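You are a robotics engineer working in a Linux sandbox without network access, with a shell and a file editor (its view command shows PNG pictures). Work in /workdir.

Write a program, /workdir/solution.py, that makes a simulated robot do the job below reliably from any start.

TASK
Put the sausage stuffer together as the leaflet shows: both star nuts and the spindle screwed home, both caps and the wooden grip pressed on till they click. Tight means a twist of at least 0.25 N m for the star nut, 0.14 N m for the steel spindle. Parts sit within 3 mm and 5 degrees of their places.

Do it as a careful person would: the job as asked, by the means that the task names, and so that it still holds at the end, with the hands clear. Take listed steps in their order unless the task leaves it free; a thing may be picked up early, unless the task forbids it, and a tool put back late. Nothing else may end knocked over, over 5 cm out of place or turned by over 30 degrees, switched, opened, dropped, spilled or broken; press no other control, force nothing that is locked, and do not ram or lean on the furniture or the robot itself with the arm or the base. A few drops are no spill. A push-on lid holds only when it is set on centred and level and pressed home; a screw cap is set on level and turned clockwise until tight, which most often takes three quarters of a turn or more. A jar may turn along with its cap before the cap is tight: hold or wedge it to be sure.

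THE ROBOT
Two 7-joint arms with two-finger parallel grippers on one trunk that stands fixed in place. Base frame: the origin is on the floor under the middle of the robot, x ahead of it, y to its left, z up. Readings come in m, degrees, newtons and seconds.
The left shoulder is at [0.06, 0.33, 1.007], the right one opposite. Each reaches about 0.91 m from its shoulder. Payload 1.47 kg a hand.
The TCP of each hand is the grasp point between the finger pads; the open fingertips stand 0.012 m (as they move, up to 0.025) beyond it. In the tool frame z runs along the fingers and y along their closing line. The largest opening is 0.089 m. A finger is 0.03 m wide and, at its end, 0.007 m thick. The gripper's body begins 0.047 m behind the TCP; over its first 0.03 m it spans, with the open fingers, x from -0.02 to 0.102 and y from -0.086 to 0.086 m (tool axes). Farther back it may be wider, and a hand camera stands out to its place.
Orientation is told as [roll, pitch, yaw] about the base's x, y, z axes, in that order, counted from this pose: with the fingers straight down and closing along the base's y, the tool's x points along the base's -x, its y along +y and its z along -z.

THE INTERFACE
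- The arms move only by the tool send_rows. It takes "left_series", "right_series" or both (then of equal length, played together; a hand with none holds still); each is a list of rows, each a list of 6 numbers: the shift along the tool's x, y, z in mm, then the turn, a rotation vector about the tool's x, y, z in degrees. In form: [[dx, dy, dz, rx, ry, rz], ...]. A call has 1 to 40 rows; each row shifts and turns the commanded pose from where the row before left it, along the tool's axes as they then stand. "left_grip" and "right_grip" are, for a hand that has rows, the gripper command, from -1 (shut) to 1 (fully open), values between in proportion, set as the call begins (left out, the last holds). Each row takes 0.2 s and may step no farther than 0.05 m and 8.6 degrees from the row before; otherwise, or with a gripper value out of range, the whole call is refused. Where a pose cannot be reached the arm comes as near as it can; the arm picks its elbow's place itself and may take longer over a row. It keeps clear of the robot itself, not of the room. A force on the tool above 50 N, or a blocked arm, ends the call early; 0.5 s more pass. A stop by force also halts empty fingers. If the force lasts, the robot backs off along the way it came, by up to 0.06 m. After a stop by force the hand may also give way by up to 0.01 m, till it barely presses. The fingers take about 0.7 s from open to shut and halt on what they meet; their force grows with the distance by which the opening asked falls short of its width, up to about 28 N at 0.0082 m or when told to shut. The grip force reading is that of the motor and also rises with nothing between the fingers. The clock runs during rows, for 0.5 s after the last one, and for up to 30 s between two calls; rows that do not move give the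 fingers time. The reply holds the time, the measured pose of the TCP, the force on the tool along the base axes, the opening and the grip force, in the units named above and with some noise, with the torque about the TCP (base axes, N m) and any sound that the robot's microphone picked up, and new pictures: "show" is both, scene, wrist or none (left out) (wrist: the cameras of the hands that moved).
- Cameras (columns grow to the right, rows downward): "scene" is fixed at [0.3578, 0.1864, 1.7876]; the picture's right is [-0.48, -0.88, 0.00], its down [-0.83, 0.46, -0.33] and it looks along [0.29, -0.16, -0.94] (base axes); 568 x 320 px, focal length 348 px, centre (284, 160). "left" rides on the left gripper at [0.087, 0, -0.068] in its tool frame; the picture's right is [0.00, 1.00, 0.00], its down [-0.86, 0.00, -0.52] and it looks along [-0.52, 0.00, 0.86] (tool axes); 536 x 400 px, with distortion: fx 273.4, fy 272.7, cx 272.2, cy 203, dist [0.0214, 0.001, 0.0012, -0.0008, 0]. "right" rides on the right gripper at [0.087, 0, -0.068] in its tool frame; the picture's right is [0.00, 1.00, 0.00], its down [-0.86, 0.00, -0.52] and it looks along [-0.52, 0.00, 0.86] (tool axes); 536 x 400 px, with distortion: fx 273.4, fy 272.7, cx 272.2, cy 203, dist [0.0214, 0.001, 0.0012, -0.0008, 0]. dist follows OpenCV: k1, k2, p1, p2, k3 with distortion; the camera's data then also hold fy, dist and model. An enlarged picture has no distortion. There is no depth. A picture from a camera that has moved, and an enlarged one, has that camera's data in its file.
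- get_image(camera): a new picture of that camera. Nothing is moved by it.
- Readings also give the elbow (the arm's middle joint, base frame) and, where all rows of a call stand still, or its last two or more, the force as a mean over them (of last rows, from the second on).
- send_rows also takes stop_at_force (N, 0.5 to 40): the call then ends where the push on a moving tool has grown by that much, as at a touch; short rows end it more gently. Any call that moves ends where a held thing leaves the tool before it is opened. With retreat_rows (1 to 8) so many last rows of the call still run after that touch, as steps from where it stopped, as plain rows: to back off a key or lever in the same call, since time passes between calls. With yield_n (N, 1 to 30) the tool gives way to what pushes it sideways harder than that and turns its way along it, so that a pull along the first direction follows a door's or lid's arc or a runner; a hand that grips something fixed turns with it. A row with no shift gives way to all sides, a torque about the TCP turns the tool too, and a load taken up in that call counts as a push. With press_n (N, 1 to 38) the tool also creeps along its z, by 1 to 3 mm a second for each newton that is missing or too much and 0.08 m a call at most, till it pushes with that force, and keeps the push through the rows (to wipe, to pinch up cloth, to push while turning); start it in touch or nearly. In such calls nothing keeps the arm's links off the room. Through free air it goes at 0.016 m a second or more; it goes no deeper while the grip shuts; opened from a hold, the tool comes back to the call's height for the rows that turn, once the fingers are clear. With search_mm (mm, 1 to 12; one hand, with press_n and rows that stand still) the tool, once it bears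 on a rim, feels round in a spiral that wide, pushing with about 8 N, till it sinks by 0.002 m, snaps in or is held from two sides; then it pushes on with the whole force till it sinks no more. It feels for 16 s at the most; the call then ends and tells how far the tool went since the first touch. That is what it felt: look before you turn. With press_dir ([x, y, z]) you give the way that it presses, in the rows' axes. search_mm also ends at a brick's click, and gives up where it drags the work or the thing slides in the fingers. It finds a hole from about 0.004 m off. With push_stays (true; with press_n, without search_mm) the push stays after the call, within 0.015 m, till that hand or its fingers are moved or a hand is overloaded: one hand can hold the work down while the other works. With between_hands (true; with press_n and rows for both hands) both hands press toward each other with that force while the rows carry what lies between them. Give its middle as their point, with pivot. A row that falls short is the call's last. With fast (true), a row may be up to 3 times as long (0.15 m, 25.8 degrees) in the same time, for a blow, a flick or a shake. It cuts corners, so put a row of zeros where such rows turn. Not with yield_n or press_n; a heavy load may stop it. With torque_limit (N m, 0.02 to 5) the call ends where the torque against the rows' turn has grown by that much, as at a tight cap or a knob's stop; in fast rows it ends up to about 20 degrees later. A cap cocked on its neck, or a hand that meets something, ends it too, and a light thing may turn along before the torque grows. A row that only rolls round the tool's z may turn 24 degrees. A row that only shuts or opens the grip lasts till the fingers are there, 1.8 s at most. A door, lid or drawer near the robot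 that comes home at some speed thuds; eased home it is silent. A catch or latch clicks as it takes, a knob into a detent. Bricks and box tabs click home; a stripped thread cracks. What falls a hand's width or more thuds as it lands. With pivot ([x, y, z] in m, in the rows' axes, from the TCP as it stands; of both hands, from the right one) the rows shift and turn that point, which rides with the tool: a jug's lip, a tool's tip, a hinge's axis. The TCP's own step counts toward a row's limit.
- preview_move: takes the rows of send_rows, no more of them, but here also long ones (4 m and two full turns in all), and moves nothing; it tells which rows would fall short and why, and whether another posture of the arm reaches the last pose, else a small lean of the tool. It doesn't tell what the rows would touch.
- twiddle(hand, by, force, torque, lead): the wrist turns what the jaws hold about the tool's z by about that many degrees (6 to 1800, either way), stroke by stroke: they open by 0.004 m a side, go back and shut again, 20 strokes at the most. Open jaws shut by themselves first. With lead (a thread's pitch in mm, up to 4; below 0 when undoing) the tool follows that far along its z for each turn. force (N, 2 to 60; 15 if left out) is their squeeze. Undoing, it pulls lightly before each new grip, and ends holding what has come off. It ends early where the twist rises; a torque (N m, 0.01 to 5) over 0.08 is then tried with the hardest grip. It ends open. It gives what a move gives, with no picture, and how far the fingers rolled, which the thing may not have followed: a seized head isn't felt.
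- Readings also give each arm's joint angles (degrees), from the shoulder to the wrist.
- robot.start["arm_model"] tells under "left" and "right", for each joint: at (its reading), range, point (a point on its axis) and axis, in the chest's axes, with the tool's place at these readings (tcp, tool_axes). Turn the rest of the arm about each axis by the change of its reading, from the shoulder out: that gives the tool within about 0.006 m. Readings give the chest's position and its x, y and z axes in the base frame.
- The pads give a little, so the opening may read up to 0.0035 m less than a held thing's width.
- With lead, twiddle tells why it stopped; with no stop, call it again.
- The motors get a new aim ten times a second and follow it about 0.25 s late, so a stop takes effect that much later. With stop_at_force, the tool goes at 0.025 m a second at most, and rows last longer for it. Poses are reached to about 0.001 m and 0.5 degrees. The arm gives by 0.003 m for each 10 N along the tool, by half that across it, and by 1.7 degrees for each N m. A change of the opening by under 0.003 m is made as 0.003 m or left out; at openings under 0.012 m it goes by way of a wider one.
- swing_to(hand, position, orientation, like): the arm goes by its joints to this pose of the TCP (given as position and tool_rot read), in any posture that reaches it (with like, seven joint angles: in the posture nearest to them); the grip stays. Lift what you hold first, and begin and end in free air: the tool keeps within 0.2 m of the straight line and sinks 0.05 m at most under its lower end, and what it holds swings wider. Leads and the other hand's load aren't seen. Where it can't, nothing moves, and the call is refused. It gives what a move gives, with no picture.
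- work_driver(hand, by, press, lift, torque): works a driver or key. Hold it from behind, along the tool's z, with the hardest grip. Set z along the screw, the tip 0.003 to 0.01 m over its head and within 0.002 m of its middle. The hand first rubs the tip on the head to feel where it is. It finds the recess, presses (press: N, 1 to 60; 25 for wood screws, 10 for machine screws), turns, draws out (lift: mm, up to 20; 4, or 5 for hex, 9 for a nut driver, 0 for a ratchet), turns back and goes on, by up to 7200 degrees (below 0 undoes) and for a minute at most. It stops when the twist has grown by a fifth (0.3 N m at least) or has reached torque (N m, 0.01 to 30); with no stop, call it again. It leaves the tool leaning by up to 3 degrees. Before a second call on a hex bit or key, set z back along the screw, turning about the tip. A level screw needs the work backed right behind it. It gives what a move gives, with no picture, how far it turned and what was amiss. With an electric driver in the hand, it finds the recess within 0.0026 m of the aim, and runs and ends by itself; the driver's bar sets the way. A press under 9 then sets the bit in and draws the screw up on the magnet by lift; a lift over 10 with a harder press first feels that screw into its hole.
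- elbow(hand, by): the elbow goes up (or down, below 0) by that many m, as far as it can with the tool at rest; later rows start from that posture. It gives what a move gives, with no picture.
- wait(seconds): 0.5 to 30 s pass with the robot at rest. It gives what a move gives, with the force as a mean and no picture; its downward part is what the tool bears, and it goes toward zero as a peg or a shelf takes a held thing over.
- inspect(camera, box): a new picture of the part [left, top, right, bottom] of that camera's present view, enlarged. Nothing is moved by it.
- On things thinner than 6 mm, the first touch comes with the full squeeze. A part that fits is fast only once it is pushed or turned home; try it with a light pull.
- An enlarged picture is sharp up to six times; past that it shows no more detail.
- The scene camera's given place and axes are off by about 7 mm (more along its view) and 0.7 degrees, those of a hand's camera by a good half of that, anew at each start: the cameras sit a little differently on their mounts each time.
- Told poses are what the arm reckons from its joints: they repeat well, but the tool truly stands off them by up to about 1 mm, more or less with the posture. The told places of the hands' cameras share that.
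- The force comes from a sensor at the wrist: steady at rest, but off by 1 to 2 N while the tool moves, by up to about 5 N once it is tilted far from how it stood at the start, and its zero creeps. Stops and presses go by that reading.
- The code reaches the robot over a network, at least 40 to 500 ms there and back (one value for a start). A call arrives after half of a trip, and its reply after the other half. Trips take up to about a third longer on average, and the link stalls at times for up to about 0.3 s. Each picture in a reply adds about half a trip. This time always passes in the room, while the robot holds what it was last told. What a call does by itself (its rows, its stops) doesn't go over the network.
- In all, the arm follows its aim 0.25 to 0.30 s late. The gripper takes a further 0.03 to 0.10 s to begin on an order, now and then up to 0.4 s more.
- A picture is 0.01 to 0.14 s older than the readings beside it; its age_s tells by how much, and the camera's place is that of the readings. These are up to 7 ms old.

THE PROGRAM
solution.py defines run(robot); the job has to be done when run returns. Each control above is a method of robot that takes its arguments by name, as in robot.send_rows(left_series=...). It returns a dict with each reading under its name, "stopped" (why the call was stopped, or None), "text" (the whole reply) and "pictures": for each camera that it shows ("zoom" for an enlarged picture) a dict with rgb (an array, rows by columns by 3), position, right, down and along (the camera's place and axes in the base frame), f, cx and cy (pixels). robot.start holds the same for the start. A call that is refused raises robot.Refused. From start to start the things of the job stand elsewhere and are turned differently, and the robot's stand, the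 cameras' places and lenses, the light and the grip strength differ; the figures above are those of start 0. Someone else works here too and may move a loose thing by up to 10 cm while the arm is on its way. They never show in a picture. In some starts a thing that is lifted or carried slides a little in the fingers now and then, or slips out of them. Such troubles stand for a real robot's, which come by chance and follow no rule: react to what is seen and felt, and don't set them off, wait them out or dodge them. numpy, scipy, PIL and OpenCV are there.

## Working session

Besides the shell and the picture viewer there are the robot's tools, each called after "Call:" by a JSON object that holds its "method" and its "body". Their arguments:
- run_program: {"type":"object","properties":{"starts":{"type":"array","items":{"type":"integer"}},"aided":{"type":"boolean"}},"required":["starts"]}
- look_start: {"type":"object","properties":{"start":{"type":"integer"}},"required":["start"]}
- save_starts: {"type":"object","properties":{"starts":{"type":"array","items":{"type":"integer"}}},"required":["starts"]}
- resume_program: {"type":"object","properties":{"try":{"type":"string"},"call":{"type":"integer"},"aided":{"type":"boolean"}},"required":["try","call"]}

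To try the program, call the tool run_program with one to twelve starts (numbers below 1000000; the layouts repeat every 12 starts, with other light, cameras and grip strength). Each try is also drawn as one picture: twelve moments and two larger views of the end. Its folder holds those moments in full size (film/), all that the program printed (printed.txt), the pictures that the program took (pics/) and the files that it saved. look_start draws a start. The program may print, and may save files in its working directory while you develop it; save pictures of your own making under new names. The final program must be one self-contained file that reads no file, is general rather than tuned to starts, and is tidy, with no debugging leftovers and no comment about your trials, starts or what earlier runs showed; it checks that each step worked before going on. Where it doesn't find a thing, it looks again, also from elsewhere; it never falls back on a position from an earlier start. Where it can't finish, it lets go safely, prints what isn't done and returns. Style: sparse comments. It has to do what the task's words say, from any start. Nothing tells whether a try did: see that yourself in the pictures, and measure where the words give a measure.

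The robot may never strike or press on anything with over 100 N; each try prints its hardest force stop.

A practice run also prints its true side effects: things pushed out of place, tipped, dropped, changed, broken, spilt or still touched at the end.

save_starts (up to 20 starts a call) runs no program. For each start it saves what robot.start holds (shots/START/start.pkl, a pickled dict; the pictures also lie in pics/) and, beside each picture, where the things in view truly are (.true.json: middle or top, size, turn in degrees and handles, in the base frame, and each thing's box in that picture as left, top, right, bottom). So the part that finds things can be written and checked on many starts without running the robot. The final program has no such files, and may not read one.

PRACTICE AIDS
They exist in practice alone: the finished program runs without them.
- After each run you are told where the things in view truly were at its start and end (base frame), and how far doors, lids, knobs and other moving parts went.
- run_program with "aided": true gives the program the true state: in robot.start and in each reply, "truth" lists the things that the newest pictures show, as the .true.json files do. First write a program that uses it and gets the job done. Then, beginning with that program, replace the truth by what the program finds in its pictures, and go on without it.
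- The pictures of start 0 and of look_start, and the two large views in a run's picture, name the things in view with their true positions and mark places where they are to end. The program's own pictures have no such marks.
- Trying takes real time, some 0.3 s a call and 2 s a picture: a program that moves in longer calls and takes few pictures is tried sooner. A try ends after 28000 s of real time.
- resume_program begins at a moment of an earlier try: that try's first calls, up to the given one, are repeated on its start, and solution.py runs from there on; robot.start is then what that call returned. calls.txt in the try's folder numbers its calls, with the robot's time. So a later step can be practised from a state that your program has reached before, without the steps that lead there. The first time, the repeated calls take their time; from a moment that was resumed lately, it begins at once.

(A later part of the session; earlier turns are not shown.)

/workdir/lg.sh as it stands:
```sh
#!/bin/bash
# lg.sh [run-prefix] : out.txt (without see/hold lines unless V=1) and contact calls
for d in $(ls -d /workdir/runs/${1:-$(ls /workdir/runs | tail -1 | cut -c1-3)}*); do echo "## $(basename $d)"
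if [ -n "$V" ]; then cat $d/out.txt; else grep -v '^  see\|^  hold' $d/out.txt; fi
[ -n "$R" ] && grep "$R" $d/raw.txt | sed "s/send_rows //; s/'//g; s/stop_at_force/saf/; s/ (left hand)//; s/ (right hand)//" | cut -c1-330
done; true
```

```bash
cd /workdir && cat src/e_arm.py
```

```text
# ---------------------------------------------------------------- arms

UPPER, FORE, WRIST = mm(52.5, 0, 293), mm(-77.5, 0, 342.5), mm(-76, 0, 246.8)
LIMITS = np.radians([[-175, -116, -175, -3, -175, -95, -175], [175, 118, 175, 181, 175, 178, 175]])
STRETCH = 0.643
OPEN = 88.8 * MM
PICTURE = np.array([536, 400])
MOUNT = frame([-0.5175, 0, 0.8557], [-0.8557, 0, -0.5175], mm(86.54, 0, -67.7))
DOWN = np.diag([-1.0, 1.0, -1.0])


def steps(poses, length=0.04, degrees=8.0):
    path = []
    for A, B in zip(poses, poses[1:]):
        distance, rotation = gap(A, B)
        count = int(np.ceil(max(distance / length, rotation / degrees, 1e-9)))
        path += [between(A, B, (i + 1) / count) for i in range(count)]
    return path


class Linkage:
    """Kinematics of one arm; joint angles in radians, all counted the right-handed way."""

    def __init__(self, shoulder):
        self.shoulder = shoulder

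    def forward(self, q):
        R, p = np.eye(3), self.shoulder
        points, axes = [], []
        for j, (c, s) in enumerate(zip(np.cos(q), np.sin(q))):
            points.append(p)
            axes.append(R[:, 2 - j % 2])
            R = R @ ([[c, 0, s], [0, 1, 0], [-s, 0, c]] if j % 2 else [[c, -s, 0], [s, c, 0], [0, 0, 1]])
            p = p + R @ {2: UPPER, 3: FORE, 5: WRIST}.get(j, np.zeros(3))
        return pose(R * [-1, -1, 1], p), np.array(points), np.array(axes)

    def follow(self, q, path):
        """The postures that the arm takes along a path, or None where it would fall short."""
        postures = []
        for T in path:
            for _ in range(15):
                now, points, axes = self.forward(q)
                error = np.r_[T[:3, 3] - now[:3, 3], 0.2 * rotvec(T[:3, :3] @ now[:3, :3].T)]
                if norm(error) < 0.3 * MM:
                    break
                J = np.c_[np.cross(axes, now[:3, 3] - points), 0.2 * axes]
                q = q + J @ np.linalg.solve(J.T @ J + 5e-5 * np.eye(6), error)
            if norm(error) > MM or (q < LIMITS[0] + 0.08).any() or (q > LIMITS[1] - 0.08).any():
                return None
            postures.append(q)
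        return postures

    def strain(self, q4, q5, q6, q7, elbow, wrist):
        reach = wrist - self.shoulder
        sideways = unit(np.cross(Z, reach)) * np.sign(self.shoulder[1])
        raised = unit(Z - unit(reach) * unit(reach)[..., 2:])
        swivel = np.arctan2(dot(elbow - self.shoulder, sideways), dot(elbow - self.shoulder, raised))
        by_trunk = np.clip((0.30 - norm(reach[..., :2])) / 0.03, 0, 3) * np.clip((0.08 - reach[..., 2]) / 0.04, 0, 3)
        return (((swivel - 0.03) / 0.9) ** 2 + (q5 / 2.0) ** 4 + (q7 / 2.6) ** 8 + np.exp(-(q6 / 0.25) ** 2)
                + (q6 < 0) * (0.7 + (q6 / 1.2) ** 4) + (q6 / 2.5) ** 8 + (q4 / 2.8) ** 16 + by_trunk
                + np.exp((norm(reach) - STRETCH) / 0.006))

    def at_ease(self, q, best, least):
        """Whether a posture is much like the best one for its pose, or hardly more strained."""
        much_alike = np.abs(q - best)[3:].max() < 1.2 and q[6] < max(best[6] + 0.3, 1.8)
        return much_alike or q[6] < 1.8 and self.strain(*q[3:], *self.forward(q)[1][3:5]) < least + 0.7

    @staticmethod
    def wound_up(q):
        """Whether the shoulder works turned about, where it soon runs into its stops."""
        return np.cos(q[0]) + np.cos(q[2]) < -0.5 and abs(q[1]) > 0.35

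    def solve(self, poses):
        """For each pose: the least strain (infinite out of reach), its posture, and points along its forearm."""
        poses = np.reshape(poses, (-1, 4, 4))
        rolls = np.radians(np.arange(-160, 161, 10))
        outward = np.einsum("nij,kj->nki", poses[:, :3, :3], level(-np.degrees(rolls)))
        wrists = (poses[:, :3, 3] - WRIST[2] * poses[:, :3, 2])[:, None] + WRIST[0] * outward
        lengths = norm(wrists - self.shoulder)
        n, k = np.nonzero((lengths < STRETCH) & (lengths > 0.2))
        a, b, length = norm(UPPER), norm(FORE), lengths[n, k]
        line = (wrists[n, k] - self.shoulder) / length[:, None]
        fore = np.arccos((length ** 2 + b * b - a * a) / (2 * length * b)) - np.arctan(FORE[0] / FORE[2])
        upper = np.arccos((length ** 2 + a * a - b * b) / (2 * length * a)) + np.arctan(UPPER[0] / UPPER[2])
        A, B = dot(poses[n, :3, 2], line), dot(outward[n, k], line)
        solvable = np.tile(np.flatnonzero(np.hypot(A, B) > np.abs(np.cos(fore))), 2)
        n, k, line, fore, upper, A, B = (v[solvable] for v in (n, k, line, fore, upper, A, B))
        z, u = poses[n, :3, 2], outward[n, k]
        q6 = np.arctan2(B, A) + np.repeat([-1, 1], len(n) // 2) * np.arccos(np.cos(fore) / np.hypot(A, B))
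        forearm = np.cos(q6)[:, None] * z + np.sin(q6)[:, None] * u
        hinge, knuckle = unit(np.cross(line, forearm)), np.cross(u, z)
        q5 = np.arctan2(dot(knuckle, np.cross(forearm, hinge)), dot(knuckle, hinge))
        arm = np.cos(upper)[:, None] * line - np.sin(upper)[:, None] * np.cross(hinge, line)
        elbow = self.shoulder + UPPER[2] * arm + UPPER[0] * np.cross(hinge, arm)
        strain = self.strain(fore + upper, q5, q6, rolls[k], elbow, wrists[n, k])
        order = np.argsort(strain)
        best = order[np.unique(n[order], return_index=True)[1]]
        best = best[strain[best] < 7]
        arm, hinge = arm[best], hinge[best]
        pivot = unit(np.cross(Z, arm))
        pivot *= np.sign(dot(pivot, hinge + Y))[:, None]
        costs, postures = np.full(len(poses), np.inf), np.zeros((len(poses), 7))
        costs[n[best]] = strain[best]
        postures[n[best]] = np.c_[np.arctan2(-pivot[:, 0], pivot[:, 1]), np.arctan2(dot(arm, np.cross(pivot, Z)), arm[:, 2]),
                                  np.arctan2(dot(hinge, np.cross(arm, pivot)), dot(hinge, pivot)),
                                  (fore + upper)[best], q5[best], q6[best], rolls[k[best]]]
        forearms = np.tile(self.shoulder + Z, (len(poses), 6, 1))
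        forearms[n[best]] = wrists[n[best], k[best], None] - forearm[best, None] * np.linspace(0, 0.3, 6)[:, None]
        return costs, postures, forearms

    def drawn_in(self, T):
        """The pose, moved toward the shoulder as far as the reach demands."""
        outward = level(np.arange(-150, 151, 10)) @ T[:3, :3].T
        for _ in range(40):
            reach = T[:3, 3] - WRIST[2] * T[:3, 2] - self.shoulder
            if norm(reach + WRIST[0] * outward).min() < STRETCH - 0.006:
                break
            T = shift(-0.004 * unit(reach * [1, 1, 0])) @ T
        return T

    def upward(self, T, height, length=0.02):
        return [self.drawn_in(stage) for stage in steps([T, lifted(T, height)], length)]


class Arm(Linkage):
    def __init__(self, robot, side):
        sign = 1 if side == "left" else -1
        super().__init__(np.array(robot.start["chest position"]) + [0.06, 0.33 * sign, 0])
        self.robot, self.side = robot, side
        self.signs = np.resize([-sign, 1], 7)
        self.rest = frame(-Z, level(20 * sign - 90), self.shoulder + 0.34 * level(20 * sign) + 0.1 * Z)
        self.mount, self.mount_support, self.gains = MOUNT, 0.0, 1.0
        self.held = self.held_width = self.room = None
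        self.hold, self.clicked, self.popped = np.eye(4), False, False
        self.read(robot.start)
        self.aim = self.tool

    def read(self, reply):
        rotation = Rotation.from_euler("xyz", reply[self.side + "_tool_rot"], degrees=True)
        self.tool = pose(rotation.as_matrix() @ DOWN, reply[self.side + "_position"])
        self.q = np.radians(reply[self.side + "_joint angles"]) * self.signs
        self.force, self.torque = np.array(reply[self.side + "_force"]), np.array(reply[self.side + "_torque"])
        self.width = reply[self.side + "_gripper_width"]
        self.clicked |= any(word in str(reply.get("heard")) for word in ("snap", "click"))
        self.popped |= "pop" in str(reply.get("heard"))
        if self.held and self.width < self.held_width - min(5.5 * MM, self.held_width / 2):
            part, self.aim = self.held, self.tool
            self.take(None)
            raise Trouble(f"the {part.name} slipped out of the fingers", part)
        return reply

    @property
    def calibrated(self):
        return self.mount_support > 0.6

    def twist(self, point):
        """The torque on the tool about the upright axis through a point."""
        return self.torque[2] + np.cross(self.tool[:3, 3] - point, self.force)[2]

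    def take(self, part, hold=np.eye(4)):
        self.held, self.hold, self.held_width = part, hold, self.width

    def call(self, control, **arguments):
        reply = self.read(getattr(self.robot, control)(hand=self.side, **arguments))
        self.aim = self.tool
        return reply

    def run(self, path, opening=None, **options):
        """Sends a path of poses as rows. Gives the reason for a stop, if there was one."""
        if opening is not None:
            options[self.side + "_grip"] = float(np.clip(2 * opening / OPEN - 1, -1, 1))
        for i in range(0, len(path), 40):
            poses = np.array([self.aim, *path[i:i + 40]])
            moves = inv(poses[:-1]) @ poses[1:]
            rows = np.c_[moves[:, :3, 3] / MM, np.degrees(rotvec(moves))].round(4).tolist()
            reply = self.read(self.robot.send_rows(**{self.side + "_series": rows}, **options))
            self.aim = poses[-1]
            if "on the row's line" in reply["text"]:
                self.aim = min(steps(poses, 0.2 * MM, 0.3), key=lambda T: np.dot(gap(T, self.tool), [1, MM]))
            elif reply["stopped"] or "is now the measured one" in reply["text"]:
                self.aim = self.tool
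            lost = "press_n" in options or "yield_n" in options or not alike(self.aim, self.tool, 10 + norm(self.force), 4)
            self.aim = between(self.aim, self.tool, 1.0 if lost else 0.25 * (norm(self.force) < 2))
            if reply["stopped"]:
                return reply["stopped"]
        return None

    def move(self, *poses, length=0.04, degrees=8.0, **options):
        return self.run(steps([self.aim, *poses], length, degrees), **options)

    def glide(self, *poses, **options):
        stopped = self.move(*poses, **options)
        if stopped:
            raise Trouble(f"the {self.side} arm was stopped: {stopped}")

    def climb(self, height, length=0.02):
        """Rises, and where a joint at its stop hinders that, turns the tool to relieve it."""
        path = self.upward(self.aim, height, length)
        self.glide(*path)
        if self.tool[2, 3] < path[-1][2, 3] - 0.012:
            self.glide(pose(self.forward(np.clip(self.q, *0.85 * LIMITS))[0][:3, :3], path[-1][:3, 3]), length=length)

    def free_turn(self, axis, most):
        """How far, up to so many degrees, the tool can be turned clockwise about the upright axis through a point."""
        while most > 15 and not self.follow(self.q, [turn(Z, -spin, axis) @ self.aim for spin in range(0, most + 1, 5)]):
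            most -= 15
        return most

    def jaws(self, opening):
        self.run([self.aim], opening)

    def settle(self):
        self.read(self.robot.wait(seconds=0.5))

    def swing(self, T, goal):
        """Goes by the joints to a pose high in free air and a posture, in stages if need be."""
        for count in (1, 2, 4):
            posture, start = self.q, self.aim
            with suppress(self.robot.Refused):
                for share in (np.arange(count) + 1) / count:
                    q = posture + (goal - posture) * share
                    rotation = (self.forward(q)[0] if share < 1 else T)[:3, :3] @ DOWN
                    self.call("swing_to", position=between(start, T, share)[:3, 3].tolist(),
                              orientation=Rotation.from_matrix(rotation).as_euler("xyz", degrees=True).tolist(),
                              like=np.degrees(q * self.signs).tolist())
                return

    def snap(self, box):
        return self.robot.inspect(camera=self.side, box=[float(v) for v in box])["pictures"]["zoom"]

    def screens(self, T):
        fingers = [(finger_shape(round(self.width / MM / 0.4) * 0.4), T)]
        return fingers + [(self.held.shape, T @ self.hold)] if self.held else fingers

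    def view_of(self, picture, position, gains=None):
        tool = pose((camera_of(picture) @ inv(MOUNT))[:3, :3], position)
        return View(picture, tool @ self.mount, self.screens(tool), gains)

    def sighted(self, T, points):
        """Pixels, and pixels per metre, of those points that the camera has in its picture at this tool pose."""
        p = apply(inv(T @ self.mount), points)
        scale = 273 / np.maximum(p[:, 2:], MM)
        uv = PICTURE / 2 + [4, 3] + scale * p[:, :2]
        within = ((uv > 5) & (uv < PICTURE - 5)).all(1)
        return uv[within], scale[within]

    def backed(self, T, points):
        """The pose, drawn back along the fingers till the camera has a fair share of the points in its picture."""
        poses = [T @ shift(-Z * back) for back in np.arange(0, 0.15, 0.02)]
        return max(poses, key=lambda T: min(len(self.sighted(T, points)[0]), len(points) / 3))

    def look(self, points, margin=12 * MM):
        """An enlarged view of the points, taken at rest."""
        self.settle()
        uv, scale = self.sighted(self.tool, points)
        if not len(uv):
            raise Trouble(f"the {self.side} camera could not be brought to bear")
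        low, high = (uv - margin * scale).min(0), (uv + margin * scale).max(0)
        half = PICTURE / 2 * np.clip(((high - low) / PICTURE).max(), 1 / 6, 0.97)
        middle = np.clip((low + high) / 2, half, PICTURE - half)
        return self.view_of(self.snap([*(middle - half), *(middle + half)]), self.tool[:3, 3], self.gains)

    def panorama(self):
        """The whole picture at twice the resolution, pieced together from four enlargements, and the tool's place."""
        size = 2 * PICTURE - 40
        whole = {"f": 546.0, "cx": size[0] / 2 + 8, "cy": size[1] / 2 + 6}
        canvas = np.zeros((*size[::-1], 3), np.float32)
        filled = np.zeros(size[::-1], bool)
        for corner in np.array([(0, 0), (1, 0), (0, 1), (1, 1)]) * PICTURE * 0.48:
            tile = self.snap([*corner, *(corner + PICTURE * 0.52)])
            k = whole["f"] / tile["f"]
            warp = np.c_[k * np.eye(2), [whole[c] - 0.5 - k * (tile[c] - 0.5) for c in ("cx", "cy")]]
            piece = cv2.warpAffine(tile["rgb"].astype(np.float32), warp, size, borderMode=cv2.BORDER_REPLICATE) + 1
            covers = cv2.warpAffine(np.ones(tile["rgb"].shape[:2]), warp, size) > 0.99
            if (covers & filled).any():
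                piece *= canvas[covers & filled].mean(0) / piece[covers & filled].mean(0)
            canvas[covers] = piece[covers]
            filled |= covers
        return {**tile, **whole, "rgb": np.clip(canvas, 0, 255).astype(np.uint8)}, self.tool[:3, 3]

    def calibrate(self, pictures):
        """Finds how the camera sits on its mount from the outline of the open fingers."""
        views = [View(picture, MOUNT) for picture in pictures]
        across = np.arange(-15, 15.1, 1.5)
        offsets = lattice(across, across, np.arange(-28, 28.1, 2)) @ MOUNT[:3, :3].T * MM
        rough = scan([(FINGER_EDGES, np.eye(4))], offsets, views)[1]
        support, fine = refine([(FINGER_EDGES, rough)], views, leeway([10] * 3, [1] * 3),
                               reaches=(1.5, 1.5, 1, 1, 0.6, 0.6, 0.4, 0.4), sway=1e-5)
        if support > self.mount_support and not self.calibrated:
            self.mount, self.mount_support = inv(fine) @ MOUNT, support
```

```bash
cd /workdir && export OMP_NUM_THREADS=1 OPENBLAS_NUM_THREADS=1 && ./lg.sh 036_start209 | cut -c1-250 | head -40; python3 exp/why4.py 036_start209 134 2; ls runs | grep -E "start(5|17|137|149|185|209|1001)$"
```

```text
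## 036_start209
mount right [-1.  -1.6 -7. ] [ 2.4 -4.3  2.1] 0.90
survey r1 missing [] off []
== ck 42 fit canister [279s]
 pick canister right cost 2.0 tilt 15 call 48
== ck 73 insert canister [370s]
 lower calls 73 1 off [0.9 0.6 0.1]
 over canister r8 views 2 sup 0.49 dz 0.8 err [-1.6 -1.1 -0.4] tilt 0.1/0 yaw -27.3/-27
== ck 82 fit nozzle [384s]
TROUBLE no hand reaches the nozzle hover:1662 < straddle:1670 < pick:1684 < fit:1901
== ck 88 trouble [402s]
 let_go 88 1 
 swing right 115 1 True
mount right [-1.  -1.6 -7. ] [ 2.4 -4.3  2.1] 0.91
survey r10 missing [] off []
== ck 128 fit nozzle [477s]
TROUBLE no hand reaches the nozzle hover:1662 < straddle:1670 < pick:1684 < fit:1901
== ck 134 trouble [507s]
 let_go 134 1 
mount right [-1.  -1.6 -7. ] [ 2.4 -4.3  2.1] 0.90
survey r12 missing [] off []
== ck 172 fit nozzle [585s]
TROUBLE no hand reaches the nozzle hover:1662 < straddle:1670 < pick:1684 < fit:1901
== ck 178 trouble [609s]
 let_go 178 1 
mount right [-1.  -1.6 -7. ] [ 2.4 -4.3  2.1] 0.90
survey r14 missing [] off []
== ck 216 fit nozzle [685s]
TROUBLE no hand reaches the nozzle hover:1662 < straddle:1670 < pick:1684 < fit:1901
== ck 222 trouble [710s]
 let_go 222 1 
mount right [-1.  -1.6 -7. ] [ 2.4 -4.3  2.1] 0.90
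survey r16 missing [] off []
== ck 260 fit nozzle [782s]
TROUBLE no hand reaches the nozzle hover:1662 < straddle:1670 < pick:1684 < fit:1901
== ck 266 trouble [807s]
 let_go 266 1 
mount right [-1.  -1.6 -7. ] [ 2.4 -4.3  2.1] 0.92
survey r18 missing [] off []
== ck 304 fit nozzle [873s]
nozzle [ 862.91 -104.55  746.91] [ 0.92 -0.36 -0.14] roll -15.634241630339249
right w20.1 span20 reach 72 pick 0 fits 0 least sunk [2.31 4.12 5.72 5.72] []
right w19.2 span19 reach 44 pick 0 fits 0 least sunk [7.95 9.6  9.94 9.94] []
right w33.4 span33 reach 24 pick 0 fits 0 least sunk [0.13 0.13 1.46 3.  ] []
right w20.1 span20 reach 102 pick 4 fits 0 least sunk [-0.83 -0.83 -0.27 -0.27] []
right w20.1 span34 reach 226 pick 6 fits 0 least sunk [-3.79 -3.79 -1.94 -1.94] []
right w20.1 span56 reach 524 pick 1 fits 0 least sunk [-0.87  0.85  1.45  1.45] []
right w18.3 span18 reach 14 pick 0 fits 0 least sunk [ 8.54  8.54 10.28 10.28] []
right w18.3 span33 reach 47 pick 0 fits 0 least sunk [12.21 12.22 13.88 14.6 ] []
right w18.3 span54 reach 84 pick 0 fits 0 least sunk [17.8 17.8 19.9 19.9] []
inf 1.0060226917266846
010_start5
012_start5
027_start137
028_start149
032_start185
036_start209
```

```bash
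cd /workdir && for r in 027_start137 028_start149 032_start185; do V=1 ./lg.sh $r | awk '/fit nozzle/,/fit vent/' | cut -c1-220 | head -24; done; V=1 ./lg.sh 036_start209 | grep "see nozzle" | cut -c1-220; cat exp/show.py
```

```text
== ck 84 fit nozzle [258s]
  see nozzle r8 0.69 0.69 [-0.2  0.4  1.9] err [1.2 0.7 0.7] tilt 97.8/17 yaw 95.3/67
 pick nozzle right cost 6.3 tilt 39 call 90
  see nozzle r9 0.51 0.42 [-0.3 -0.4  0. ] err [2.8 0.  0.7] tilt 97.8/17 yaw 94.9/67
  hold r10 0.74 w34.0 [-0.2  0.1 -0.1] [0.  1.7 0.9] err [ 2.1  0.6 -0.1] tilt 99.7/18 yaw 98.8/66
  hold r11 0.70 w34.0 [-0.1 -0.2 -0.1] [ 0.2 -0.2  0.2] err [ 1.5 -1.2 -0.7] tilt 95.2/4 yaw 120.5/31
 set_down 105 6 
  see nozzle r12 0.78 0.71 [-0.9  0.8  0.2] err [ 1.1  1.2 -0.5] tilt 96.1/6 yaw 128.7/31
 pick nozzle right cost 0.8 tilt 6 call 117
  see nozzle r13 0.63 0.63 [-0.2  0.1 -0. ] err [ 0.9  1.  -0.5] tilt 96.1/6 yaw 128.6/31
  hold r14 0.63 w20.7 [ 0.1  0.3 -0.9] [0.3 0.1 0.2] err [ 0.8  0.7 -0.2] tilt 95.9/6 yaw 126.2/31
  see canister r15 0.50 0.47 [-0.  -0.2  0. ] err [-0.1 -0.9 -0.2] tilt 0.1/0 yaw -26.8/-27
  hold r16 0.64 w20.7 [-0.1 -0.1 -0.3] [ 0.1  0.4 -0.1] err [ 0.8  0.4 -0.1] tilt 89.8/1 yaw -120.1/-27
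== ck 140 insert nozzle [343s]
 lower calls 140 1 off [ 0.2  0.6 -0.4]
 over nozzle r17 views 1 sup 0.69 dz -0.6 err [ 0.6 -0.6  0.8] tilt 90.0/2 yaw -27.6/-27
== ck 145 fit vent cap [352s]
== ck 82 fit nozzle [327s]
  see nozzle r9 0.76 0.76 [ 0.2 -0.4 -0.3] err [ 0.3 -0.1 -1.5] tilt 98.0/17 yaw 96.7/67
TROUBLE no hand reaches the nozzle hover:1611 < straddle:1619 < pick:1633 < fit:1848
== ck 88 trouble [342s]
 let_go 88 1 
 swing right 97 1 True
mount right [ 0.5 -3.   2.4] [ 7.5 -0.3 -7. ] 0.89
survey r10 missing [] off []
== ck 128 fit nozzle [399s]
  see nozzle r11 0.76 0.76 [-0.1 -0.1 -0. ] err [ 0.2 -0.1 -1.5] tilt 98.0/17 yaw 96.1/67
TROUBLE no hand reaches the nozzle hover:1611 < straddle:1619 < pick:1633 < fit:1848
== ck 134 trouble [415s]
 let_go 134 1 
mount right [ 0.5 -3.   2.4] [ 7.5 -0.3 -7. ] 0.88
survey r12 missing [] off []
== ck 172 fit nozzle [457s]
  see nozzle r13 0.78 0.78 [0.2 0.  0. ] err [ 0.4 -0.1 -1.5] tilt 98.0/17 yaw 95.8/67
TROUBLE no hand reaches the nozzle hover:1611 < straddle:1619 < pick:1633 < fit:1848
== ck 178 trouble [469s]
 let_go 178 1 
mount right [ 0.5 -3.   2.4] [ 7.5 -0.3 -7. ] 0.90
survey r14 missing [] off []
== ck 216 fit nozzle [532s]
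  see nozzle r15 0.76 0.76 [-0.1 -0.1 -0.2] err [ 0.3 -0.2 -1.6] tilt 98.0/17 yaw 98.1/67
  see nozzle r9 0.74 0.74 [ 0.6 -0.3 -0.6] err [ 0.3 -0.1 -1.5] tilt 98.0/17 yaw 95.4/67
  see nozzle r11 0.75 0.75 [-0.2 -0.   0.3] err [ 0.1 -0.2 -1.2] tilt 98.1/17 yaw 95.5/67
  see nozzle r13 0.75 0.75 [ 0.2  0.2 -0.1] err [ 0.3  0.  -1.3] tilt 98.1/17 yaw 95.1/67
  see nozzle r15 0.73 0.73 [ 0.  -0.1 -0.2] err [ 0.3 -0.  -1.4] tilt 98.0/17 yaw 95.1/67
  see nozzle r17 0.72 0.72 [ 0.   0.1 -0.1] err [ 0.4  0.1 -1.5] tilt 98.0/17 yaw 95.3/67
  see nozzle r19 0.66 0.61 [-0.1 -0.2  0.5] err [ 0.2 -0.4 -0.5] tilt 97.3/17 yaw 104.7/67
  see nozzle r20 0.40 0.15 [0. 0. 0.] err [ 2.6 -1.5 -0.5] tilt 97.3/17 yaw 104.1/67
"""show.py run:n[:view] ...  -> v/a.png with the fitted outline"""
exec(open('/workdir/exp/off.py').read())
ims=[]
for a in sys.argv[1:]:
    run,n,*k=a.split(':');b,p,vs,d=rec(run,int(n))
    for q,(fitted,T) in zip(b.parts,d['after']['places']): q.parent,q.place=q.host if fitted else None,T
    arm=[x for x in d['after']['arms'] if x[0]==d['after']['active']][0]
    survey=len(vs)>4
    g=b.others() if survey else b.group(p,arm[3]@arm[6]) if d['held'] is p else [(p.shape,p.pose)]
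    for v in ([vs[int(k[0])]] if k else vs): ims.append(draw(v,g,screens=[] if survey or d['held'] is p else b.others(p)+b.group(p,p.pose)[1:]))
sheet(ims,*((2,'v/a.png',(1032,760)) if survey else (min(3,len(ims)),)))
```

```bash
cd /workdir && cat src/f_bench.py
```

```text
# ---------------------------------------------------------------- the bench

TABLE, BOARD_TOP = 0.720, 0.728
CELL, CORNER, CELLS = 1.5 * MM, np.array([-0.24, -0.66]), np.array([500, 880])
SEARCH_ORDER = "green", "pink", "white", "black", "red", "yellow", "steel", "wood"
FOUND = 0.13


def disc(radius):
    span = np.arange(-int(radius), int(radius) + 1)
    return (np.hypot(span, span[:, None]) <= radius).astype(np.uint8)


def nearest(views, T, count=4):
    return sorted(views, key=lambda view: norm(view.eye - T[:3, 3]))[:count]


def raised(points, height):
    return np.c_[points[:, :2], np.broadcast_to(height, len(points))]


class Bench:
    """What is known of the table: its boards, the parts on it, and a relief of all their heights."""

    def __init__(self, origin, parts):
        self.origin, self.back, self.parts = origin, inv(origin), parts
        self.boards, self.misses, self.snags = [], [], []
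        self.places = apply(origin, raised(CORNER + CELL * lattice(*map(np.arange, CELLS)), 0))
        self.floor = np.full(CELLS, TABLE, np.float32)
        self.fixed, self.bed = self.floor.copy(), self.floor.copy()
        self.barred = np.zeros(CELLS, bool)

    def cells(self, points):
        index = np.clip((apply(self.back, points)[..., :2] - CORNER) / CELL + 0.5, 0, CELLS - 1).astype(int)
        return index[..., 0], index[..., 1]

    def group(self, part, T):
        """The shapes and poses of a part at this pose and of all that is fitted to it."""
        return [(part.shape, T)] + [pair for p in self.parts if p.parent is part for pair in self.group(p, T @ p.place)]

    def others(self, *parts):
        """The shapes and poses of all but these parts and what is fitted to them."""
        def apart(part):
            return part not in parts and (apart(part.parent) if part.parent else part.place is not None)

        return [(part.shape, part.pose) for part in self.parts if apart(part)]

    def heights(self, things, below):
        heights = below.copy()
        for shape, T in things:
            points = apply(T, shape.dense)
            np.maximum.at(heights, self.cells(points), points[:, 2].astype(np.float32))
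        return cv2.morphologyEx(heights, cv2.MORPH_CLOSE, None)

    def ground(self, part, below):
        """The relief that a part can lie on; after an upset that includes the stuffer."""
        base = self.parts[0]
        return self.heights(self.group(base, base.place), below) if part.upset and base.place is not None else below

    def plan_view(self, views, colour, heights, wanted):
        """For each wanted cell of the table: how well the views agree that the colour is there at its height."""
        plan, heights = np.zeros(CELLS, np.float32), cv2.dilate(heights, np.ones((15, 15))).ravel()
        for cells in batches(np.flatnonzero(wanted), 30000):
            points = raised(self.places[cells], heights[cells])
            likes = np.array([view.likeness(colour, points) for view in views])
            likely = likes.max(0) > 0.2
            seen = np.array([view.shows(points[likely]) for view in views])
            plan.flat[cells[likely]] = (likes[:, likely] * seen).sum(0) / np.maximum(seen.sum(0), 1.5)
        return plan

    def guesses(self, part, views, wanted):
        """Poses at which the part's colour patch, seen from above, matches the views."""
        found, floor = [], self.ground(part, self.floor)
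        for tilt in part.rests + part.propped:
            rest = turn(Y, tilt)
            rest[2, 3] = -apply(rest, part.shape.cloud)[:, 2].min()
            skin = part.shape.skin[(part.shape.colours == part.colour) & (part.shape.skin[:, 1] @ rest[2, :3] > 0.3)]
            top = apply(rest, skin[~part.shape.hides(skin[:, 0] + MM * skin[:, 1], 10 * rest[2, :3]), 0])
            middle = top.mean(0)
            plan = self.plan_view(views, part.colour, floor + middle[2], wanted)
            left, near, width, depth = cv2.boundingRect(np.uint8(plan >= min(plan.max(), 0.2)))
            plan = plan[near:near + depth, left:left + width]
            size = int(norm(top - middle).max() / CELL) + 5
            span = 360 if tilt else part.folds and 360 / part.folds
            for yaw in spread(span / np.clip(150 / size, 3, 15)) * span:
                patch = np.zeros((2 * size + 1, 2 * size + 1), np.float32)
                index = (apply(turn(Z, yaw), top - middle)[:, :2] / CELL + size + 0.5).astype(int)
                patch[index[:, 0], index[:, 1]] = 1
                patch = cv2.morphologyEx(patch, cv2.MORPH_CLOSE, disc(2))
                rim = cv2.dilate(patch, disc(4)) - cv2.dilate(patch, disc(1))
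                match = np.zeros(CELLS, np.float32)
                match[near:near + depth, left:left + width] = cv2.filter2D(
                    plan, -1, patch / patch.sum() - 0.8 * rim / rim.sum(), borderType=cv2.BORDER_CONSTANT)
                for _ in range(3 if span else 10):
                    i, j = np.unravel_index(match.argmax(), CELLS)
                    spot = raised(self.places[[match.argmax()]], floor[i, j])[0]
                    found.append((match[i, j], pose(self.origin[:3, :3], spot) @ turn(Z, yaw) @ shift(-middle * [1, 1, 0]) @ rest))
                    match[max(i - 8, 0):i + 9, max(j - 8, 0):j + 9] = -1
        best = max(score for score, _ in found)
        return [T for score, T in found if score > max(0.1, best * (0.6 if part.colour != "steel" else 0.35))]

    def settled(self, shape, T, bed):
        """The pose, tipped and lowered till it lies on the bed."""
        centre, leans = apply(T, shape.centroid), np.radians(lattice(*[np.arange(-15, 15.1, 0.75)] * 2))
        points = apply(T, shape.dense)
        points = thinned(points[points[:, 2] < points[:, 2].min() + 15 * MM], 1500)
        sunk = bed[self.cells(points)] - points[:, 2]
        sunk[sunk > 15 * MM] = sunk.min()
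        lifts = np.concatenate([(sunk - some @ (points - centre)[:, :2].T).max(1) for some in batches(leans, 200)])
        best = np.argmin(lifts + 2 * MM * norm(leans))
        return nudged(T, np.array([0, 0, lifts[best], leans[best, 1], -leans[best, 0], 0]), centre)

    def steady(self, part):
        """Whether a loose part stands on its whole foot."""
        foot = apply(part.pose, part.shape.cloud[part.shape.cloud[:, 2] < 0.5 * MM])
        return (foot[:, 2] - self.bed[self.cells(foot)]).max() < 3 * MM

    def fitted(self, part, T, views, firmness, screens, **options):
        """Refines a part's pose. What is fitted to it helps with that only while the two are still to be moved as one."""
        group = self.group(part, T)
        own = len(group) if part.host and not part.parent else 1
        return refine(group[:own], views, firmness, screens + group[own:], **options)

    def registered(self, root, views, screens):
        """The support and the level shift with which a part and all that is fitted to it best meet the views."""
        rough = scan(self.group(root, root.place), lattice(range(-6, 7), range(-6, 7), [0]) * MM, views, screens)[1]
        support, T = max((refine(self.group(root, T), views, leeway([3, 3, 0.01], [0.002] * 3), screens)
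                          for T in (root.place, rough @ root.place)), key=first)
        return support, T @ inv(root.place)

    def rested(self, part, T, views, screens):
        """Fits a part as it would come to lie, unless a free fit is clearly better. Gives support and pose."""
        free_support, free = self.fitted(part, T, views, leeway([5, 5, 4], [6, 6, 10]), screens)
        support, T, bed = 0.0, free, self.ground(part, self.bed)
        for _ in range(2):
            excess = min(angle(T[:3, 2], Z) - np.array(part.rests + part.propped), key=abs)
            T = turn(np.cross(T[:3, 2], Z) + 1e-9 * X, excess, apply(T, part.shape.middle)) @ T
            support, T = self.fitted(part, self.settled(part.shape, T, bed), views, leeway([5, 5, 0.3], [0.05, 0.05, 10]), screens)
        leaning = angle(free[:3, 2], T[:3, 2]) > 2 or gap(free, T)[1] > 5
        return (free_support, free) if part.grasps and free_support > (1.12 if leaning else 1.5) * support else (support, T)

    def seated(self, part, views):
        """Fits a part somewhere on the way into its seat. Gives support and pose."""
        seat, screens = part.host.pose @ part.seat, self.others(part)
        offsets = lattice(range(-4, 5), range(-4, 5), np.arange(-2, min(part.entry / MM + 4, 40))) * MM
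        starts = [seat @ turn(Z, yaw) for yaw in (range(0, 360 // part.folds, 10) if part.thread else [0])]
        starts += [scan(self.group(part, T), offsets, views, screens)[1] @ T for T in starts]
        firmness = leeway([0.7, 0.7, 2], [0.05, 0.05, 10])
        return max((refine(self.group(part, T), views, firmness, screens) for T in starts), key=first)

    def keyed(self, part, T, views, screens):
        """Turns a nearly symmetric part so that its pins lie where the views show them."""
        if not part.key:
            return T
        pins, count = part.key
        turned = [T @ turn(Z, 360 * k / count) for k in range(count)]
        scores = [scan([(pins, P), *self.group(part, P)[1:]], np.zeros((1, 3)), views, [(part.shape, P), *screens])[0]
                  for P in turned]
        return turned[np.argmax(scores)]

    def agreement(self, part, T, views, screens):
        """How far the part's surface shows its colour, and the ground round it that of table, board or base."""
        def share(colours, points, normals, unseen):
            facing = [points[dot(normals, unit(view.eye - points)) > 0.3] for view in views]
            seen = [p[view.shows(p, self.group(part, T) + screens)] for view, p in zip(views, facing)]
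            likes = np.concatenate([np.max([view.likeness(c, p) for c in colours], 0) for view, p in zip(views, seen)])
            return (likes.sum() + 10 * unseen) / (len(likes) + 10)

        skin = thinned(part.shape.skin[part.shape.colours == part.colour], 600)
        points, normals = apply(T, skin[:, 0] + 0.3 * MM * skin[:, 1]), skin[:, 1] @ T[:3, :3].T
        ground = points + 12 * MM * level(137.5 * np.arange(len(points)))
        ground = raised(ground, np.minimum(self.ground(part, self.floor)[self.cells(ground)] + MM, TABLE + 0.024))
        bare = share(("table", "blue", "green"), ground, Z, 0.7) * max(view.frames(ground).mean() for view in views)
        plain = normals[:, 2] > (0.3 if part.colour == "steel" else -0.5)
        return np.sqrt(share([part.colour], points[plain], normals[plain], 0)) * min(bare / 0.7, 1) ** 2

    def rated(self, part, T, views, screens, least=FOUND):
        """Fits a part near a pose. Gives a score, 0 if too poor and lower where a close look missed it, and the pose."""
        support, T = self.rested(part, T, views, screens)
        centre = apply(T, part.shape.centroid)
        possible = not self.barred[self.cells(centre)] and self.ground(part, self.floor)[self.cells(centre)] < centre[2] + 2 * MM
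        score = support * self.agreement(part, T, views, screens) * possible
        misses = sum(name == part.name and norm(spot - apply(T, part.shape.middle)) < 0.02 for name, spot in self.misses)
        return score * (score > least) * 0.5 ** misses, T

    def seek(self, part, views, least=FOUND):
        """The best score and pose for a part among the cells that nothing known takes up."""
        screens = self.others(part)
        taken = (self.heights(screens, self.fixed) > self.ground(part, self.fixed) + 2 * MM) | self.barred
        offsets = lattice(*[np.linspace(-1, 1, 9) * (3 * MM + part.shape.radius / 12)] * 2, np.arange(-8, 9, 4) * MM)
        trials = [(*scan([(part.shape, T)], offsets, nearest(views, T, 2)), T) for T in self.guesses(part, views, ~taken)]
        trials = [(score, motion @ T) for score, motion, T in sorted(trials, key=lambda trial: -trial[0])]
        tried, results = [], [(0.0, None)]
        for _, T in trials:
            if len(tried) < 6 and not any(alike(T, other, 12, 20) for other in tried):
                tried.append(T)
                results.append(self.rated(part, T, nearest(views, T), screens, least))
        if part.seat is not None and part.host.root.place is not None:
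            support, T = self.seated(part, views)
            score = support * self.agreement(part, T, views, screens)
            results.append((score * (score > least), T))
        score, T = max(results, key=first)
        return (score, self.keyed(part, T, views, screens)) if score else (0.0, None)

    def map_boards(self, views):
        boards = []
        for _ in range(2):
            T = self.seek(Part("board", BOARD, "blue", 2), views)[1]
            if T is None:
                raise Trouble("a board was not found")
            boards.append(T if T[:3, 0] @ self.origin[:3, 1] < 0 else T @ turn(Z, 180))
            on_it = (np.abs(apply(inv(T), raised(self.places, TABLE))[:, :2]) < BOARD.cloud.max(0)[:2]).all(1)
            self.floor.flat[on_it] = self.fixed.flat[on_it] = BOARD_TOP
            self.barred.flat[on_it] = True
        self.boards = sorted(boards, key=lambda T: T[:3, 3] @ self.origin[:3, 1])
        self.bed = self.heights([(CRADLE, self.boards[1])], self.floor)
        self.fixed = self.heights([(PEGS, self.boards[0])], self.bed)

    def map_table(self, views):
        wood = np.uint8(self.plan_view(views, "table", self.floor, np.ones(CELLS)) > 0.4)
        hull = cv2.convexHull(cv2.findNonZero(cv2.morphologyEx(wood, cv2.MORPH_OPEN, disc(4)) | (self.floor > TABLE + MM)))
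        self.barred |= cv2.fillConvexPoly(np.zeros(CELLS, np.uint8), hull, 1) == 0

    def map_leaflet(self, views):
        """Enters the standing leaflet as a ramp that rises behind the near edge of its white face."""
        flat = apply(self.back, self.places)[:, :2]
        behind = ((flat[:, 0] > 0.12) & (np.abs(flat[:, 1]) < 0.45)).reshape(CELLS)
        white = cv2.morphologyEx(np.uint8(self.plan_view(views, "white", self.floor, behind) > 0.25), cv2.MORPH_CLOSE, disc(5))
        for contour in cv2.findContours(white, cv2.RETR_EXTERNAL, cv2.CHAIN_APPROX_SIMPLE)[0]:
            hull = CORNER + CELL * cv2.approxPolyDP(cv2.convexHull(contour), 3, True)[:, 0, ::-1]
            a, b = max(zip(hull, np.roll(hull, -1, 0)), key=lambda side: side[1][1] - side[0][1])
            if norm(b - a) > 0.11:
                along = unit(b - a)
                depth = (flat - a) @ [along[1], -along[0]] + 5 * MM
                under = (depth > 0) & (np.abs((flat - (a + b) / 2) @ along) < max(0.43 - norm(b - a) / 2, 0.22))
                self.fixed.flat[under] = TABLE + np.minimum(0.02 + 1.4 * depth[under], 0.27)
        self.fixed.flat[(flat[:, 0] < -0.15) & (flat[:, 1] > 0.5)] = TABLE + 0.3
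        self.barred = cv2.dilate(np.uint8((self.fixed > BOARD_TOP + MM) & (self.floor < BOARD_TOP - MM)), disc(8)) > 0

    def update(self, views):
        """Seeks all loose parts; a known one keeps its pose unless the views speak clearly against it."""
        if not self.boards:
            self.map_boards(views)
        self.map_leaflet(views)
        self.map_table(views)
        loose = sorted((part for part in self.parts if not part.parent),
                       key=lambda part: (SEARCH_ORDER.index(part.colour), -len(part.shape.cloud)))
        known = {part: self.rated(part, part.place, nearest(views, part.place), self.others(part))[0]
                 for part in loose if part.place is not None}
        for part, score in known.items():
            part.place = part.place if score else None
        for part in loose:
            if known.get(part, 0) < 0.35:
                score, T = self.seek(part, views)
                part.place = T if score > 1.3 * known.get(part, 0) else part.place

    def doubt(self, part):
        if part and not part.parent and part.place is not None:
            self.misses.append((part.name, apply(part.pose, part.shape.middle)))
```

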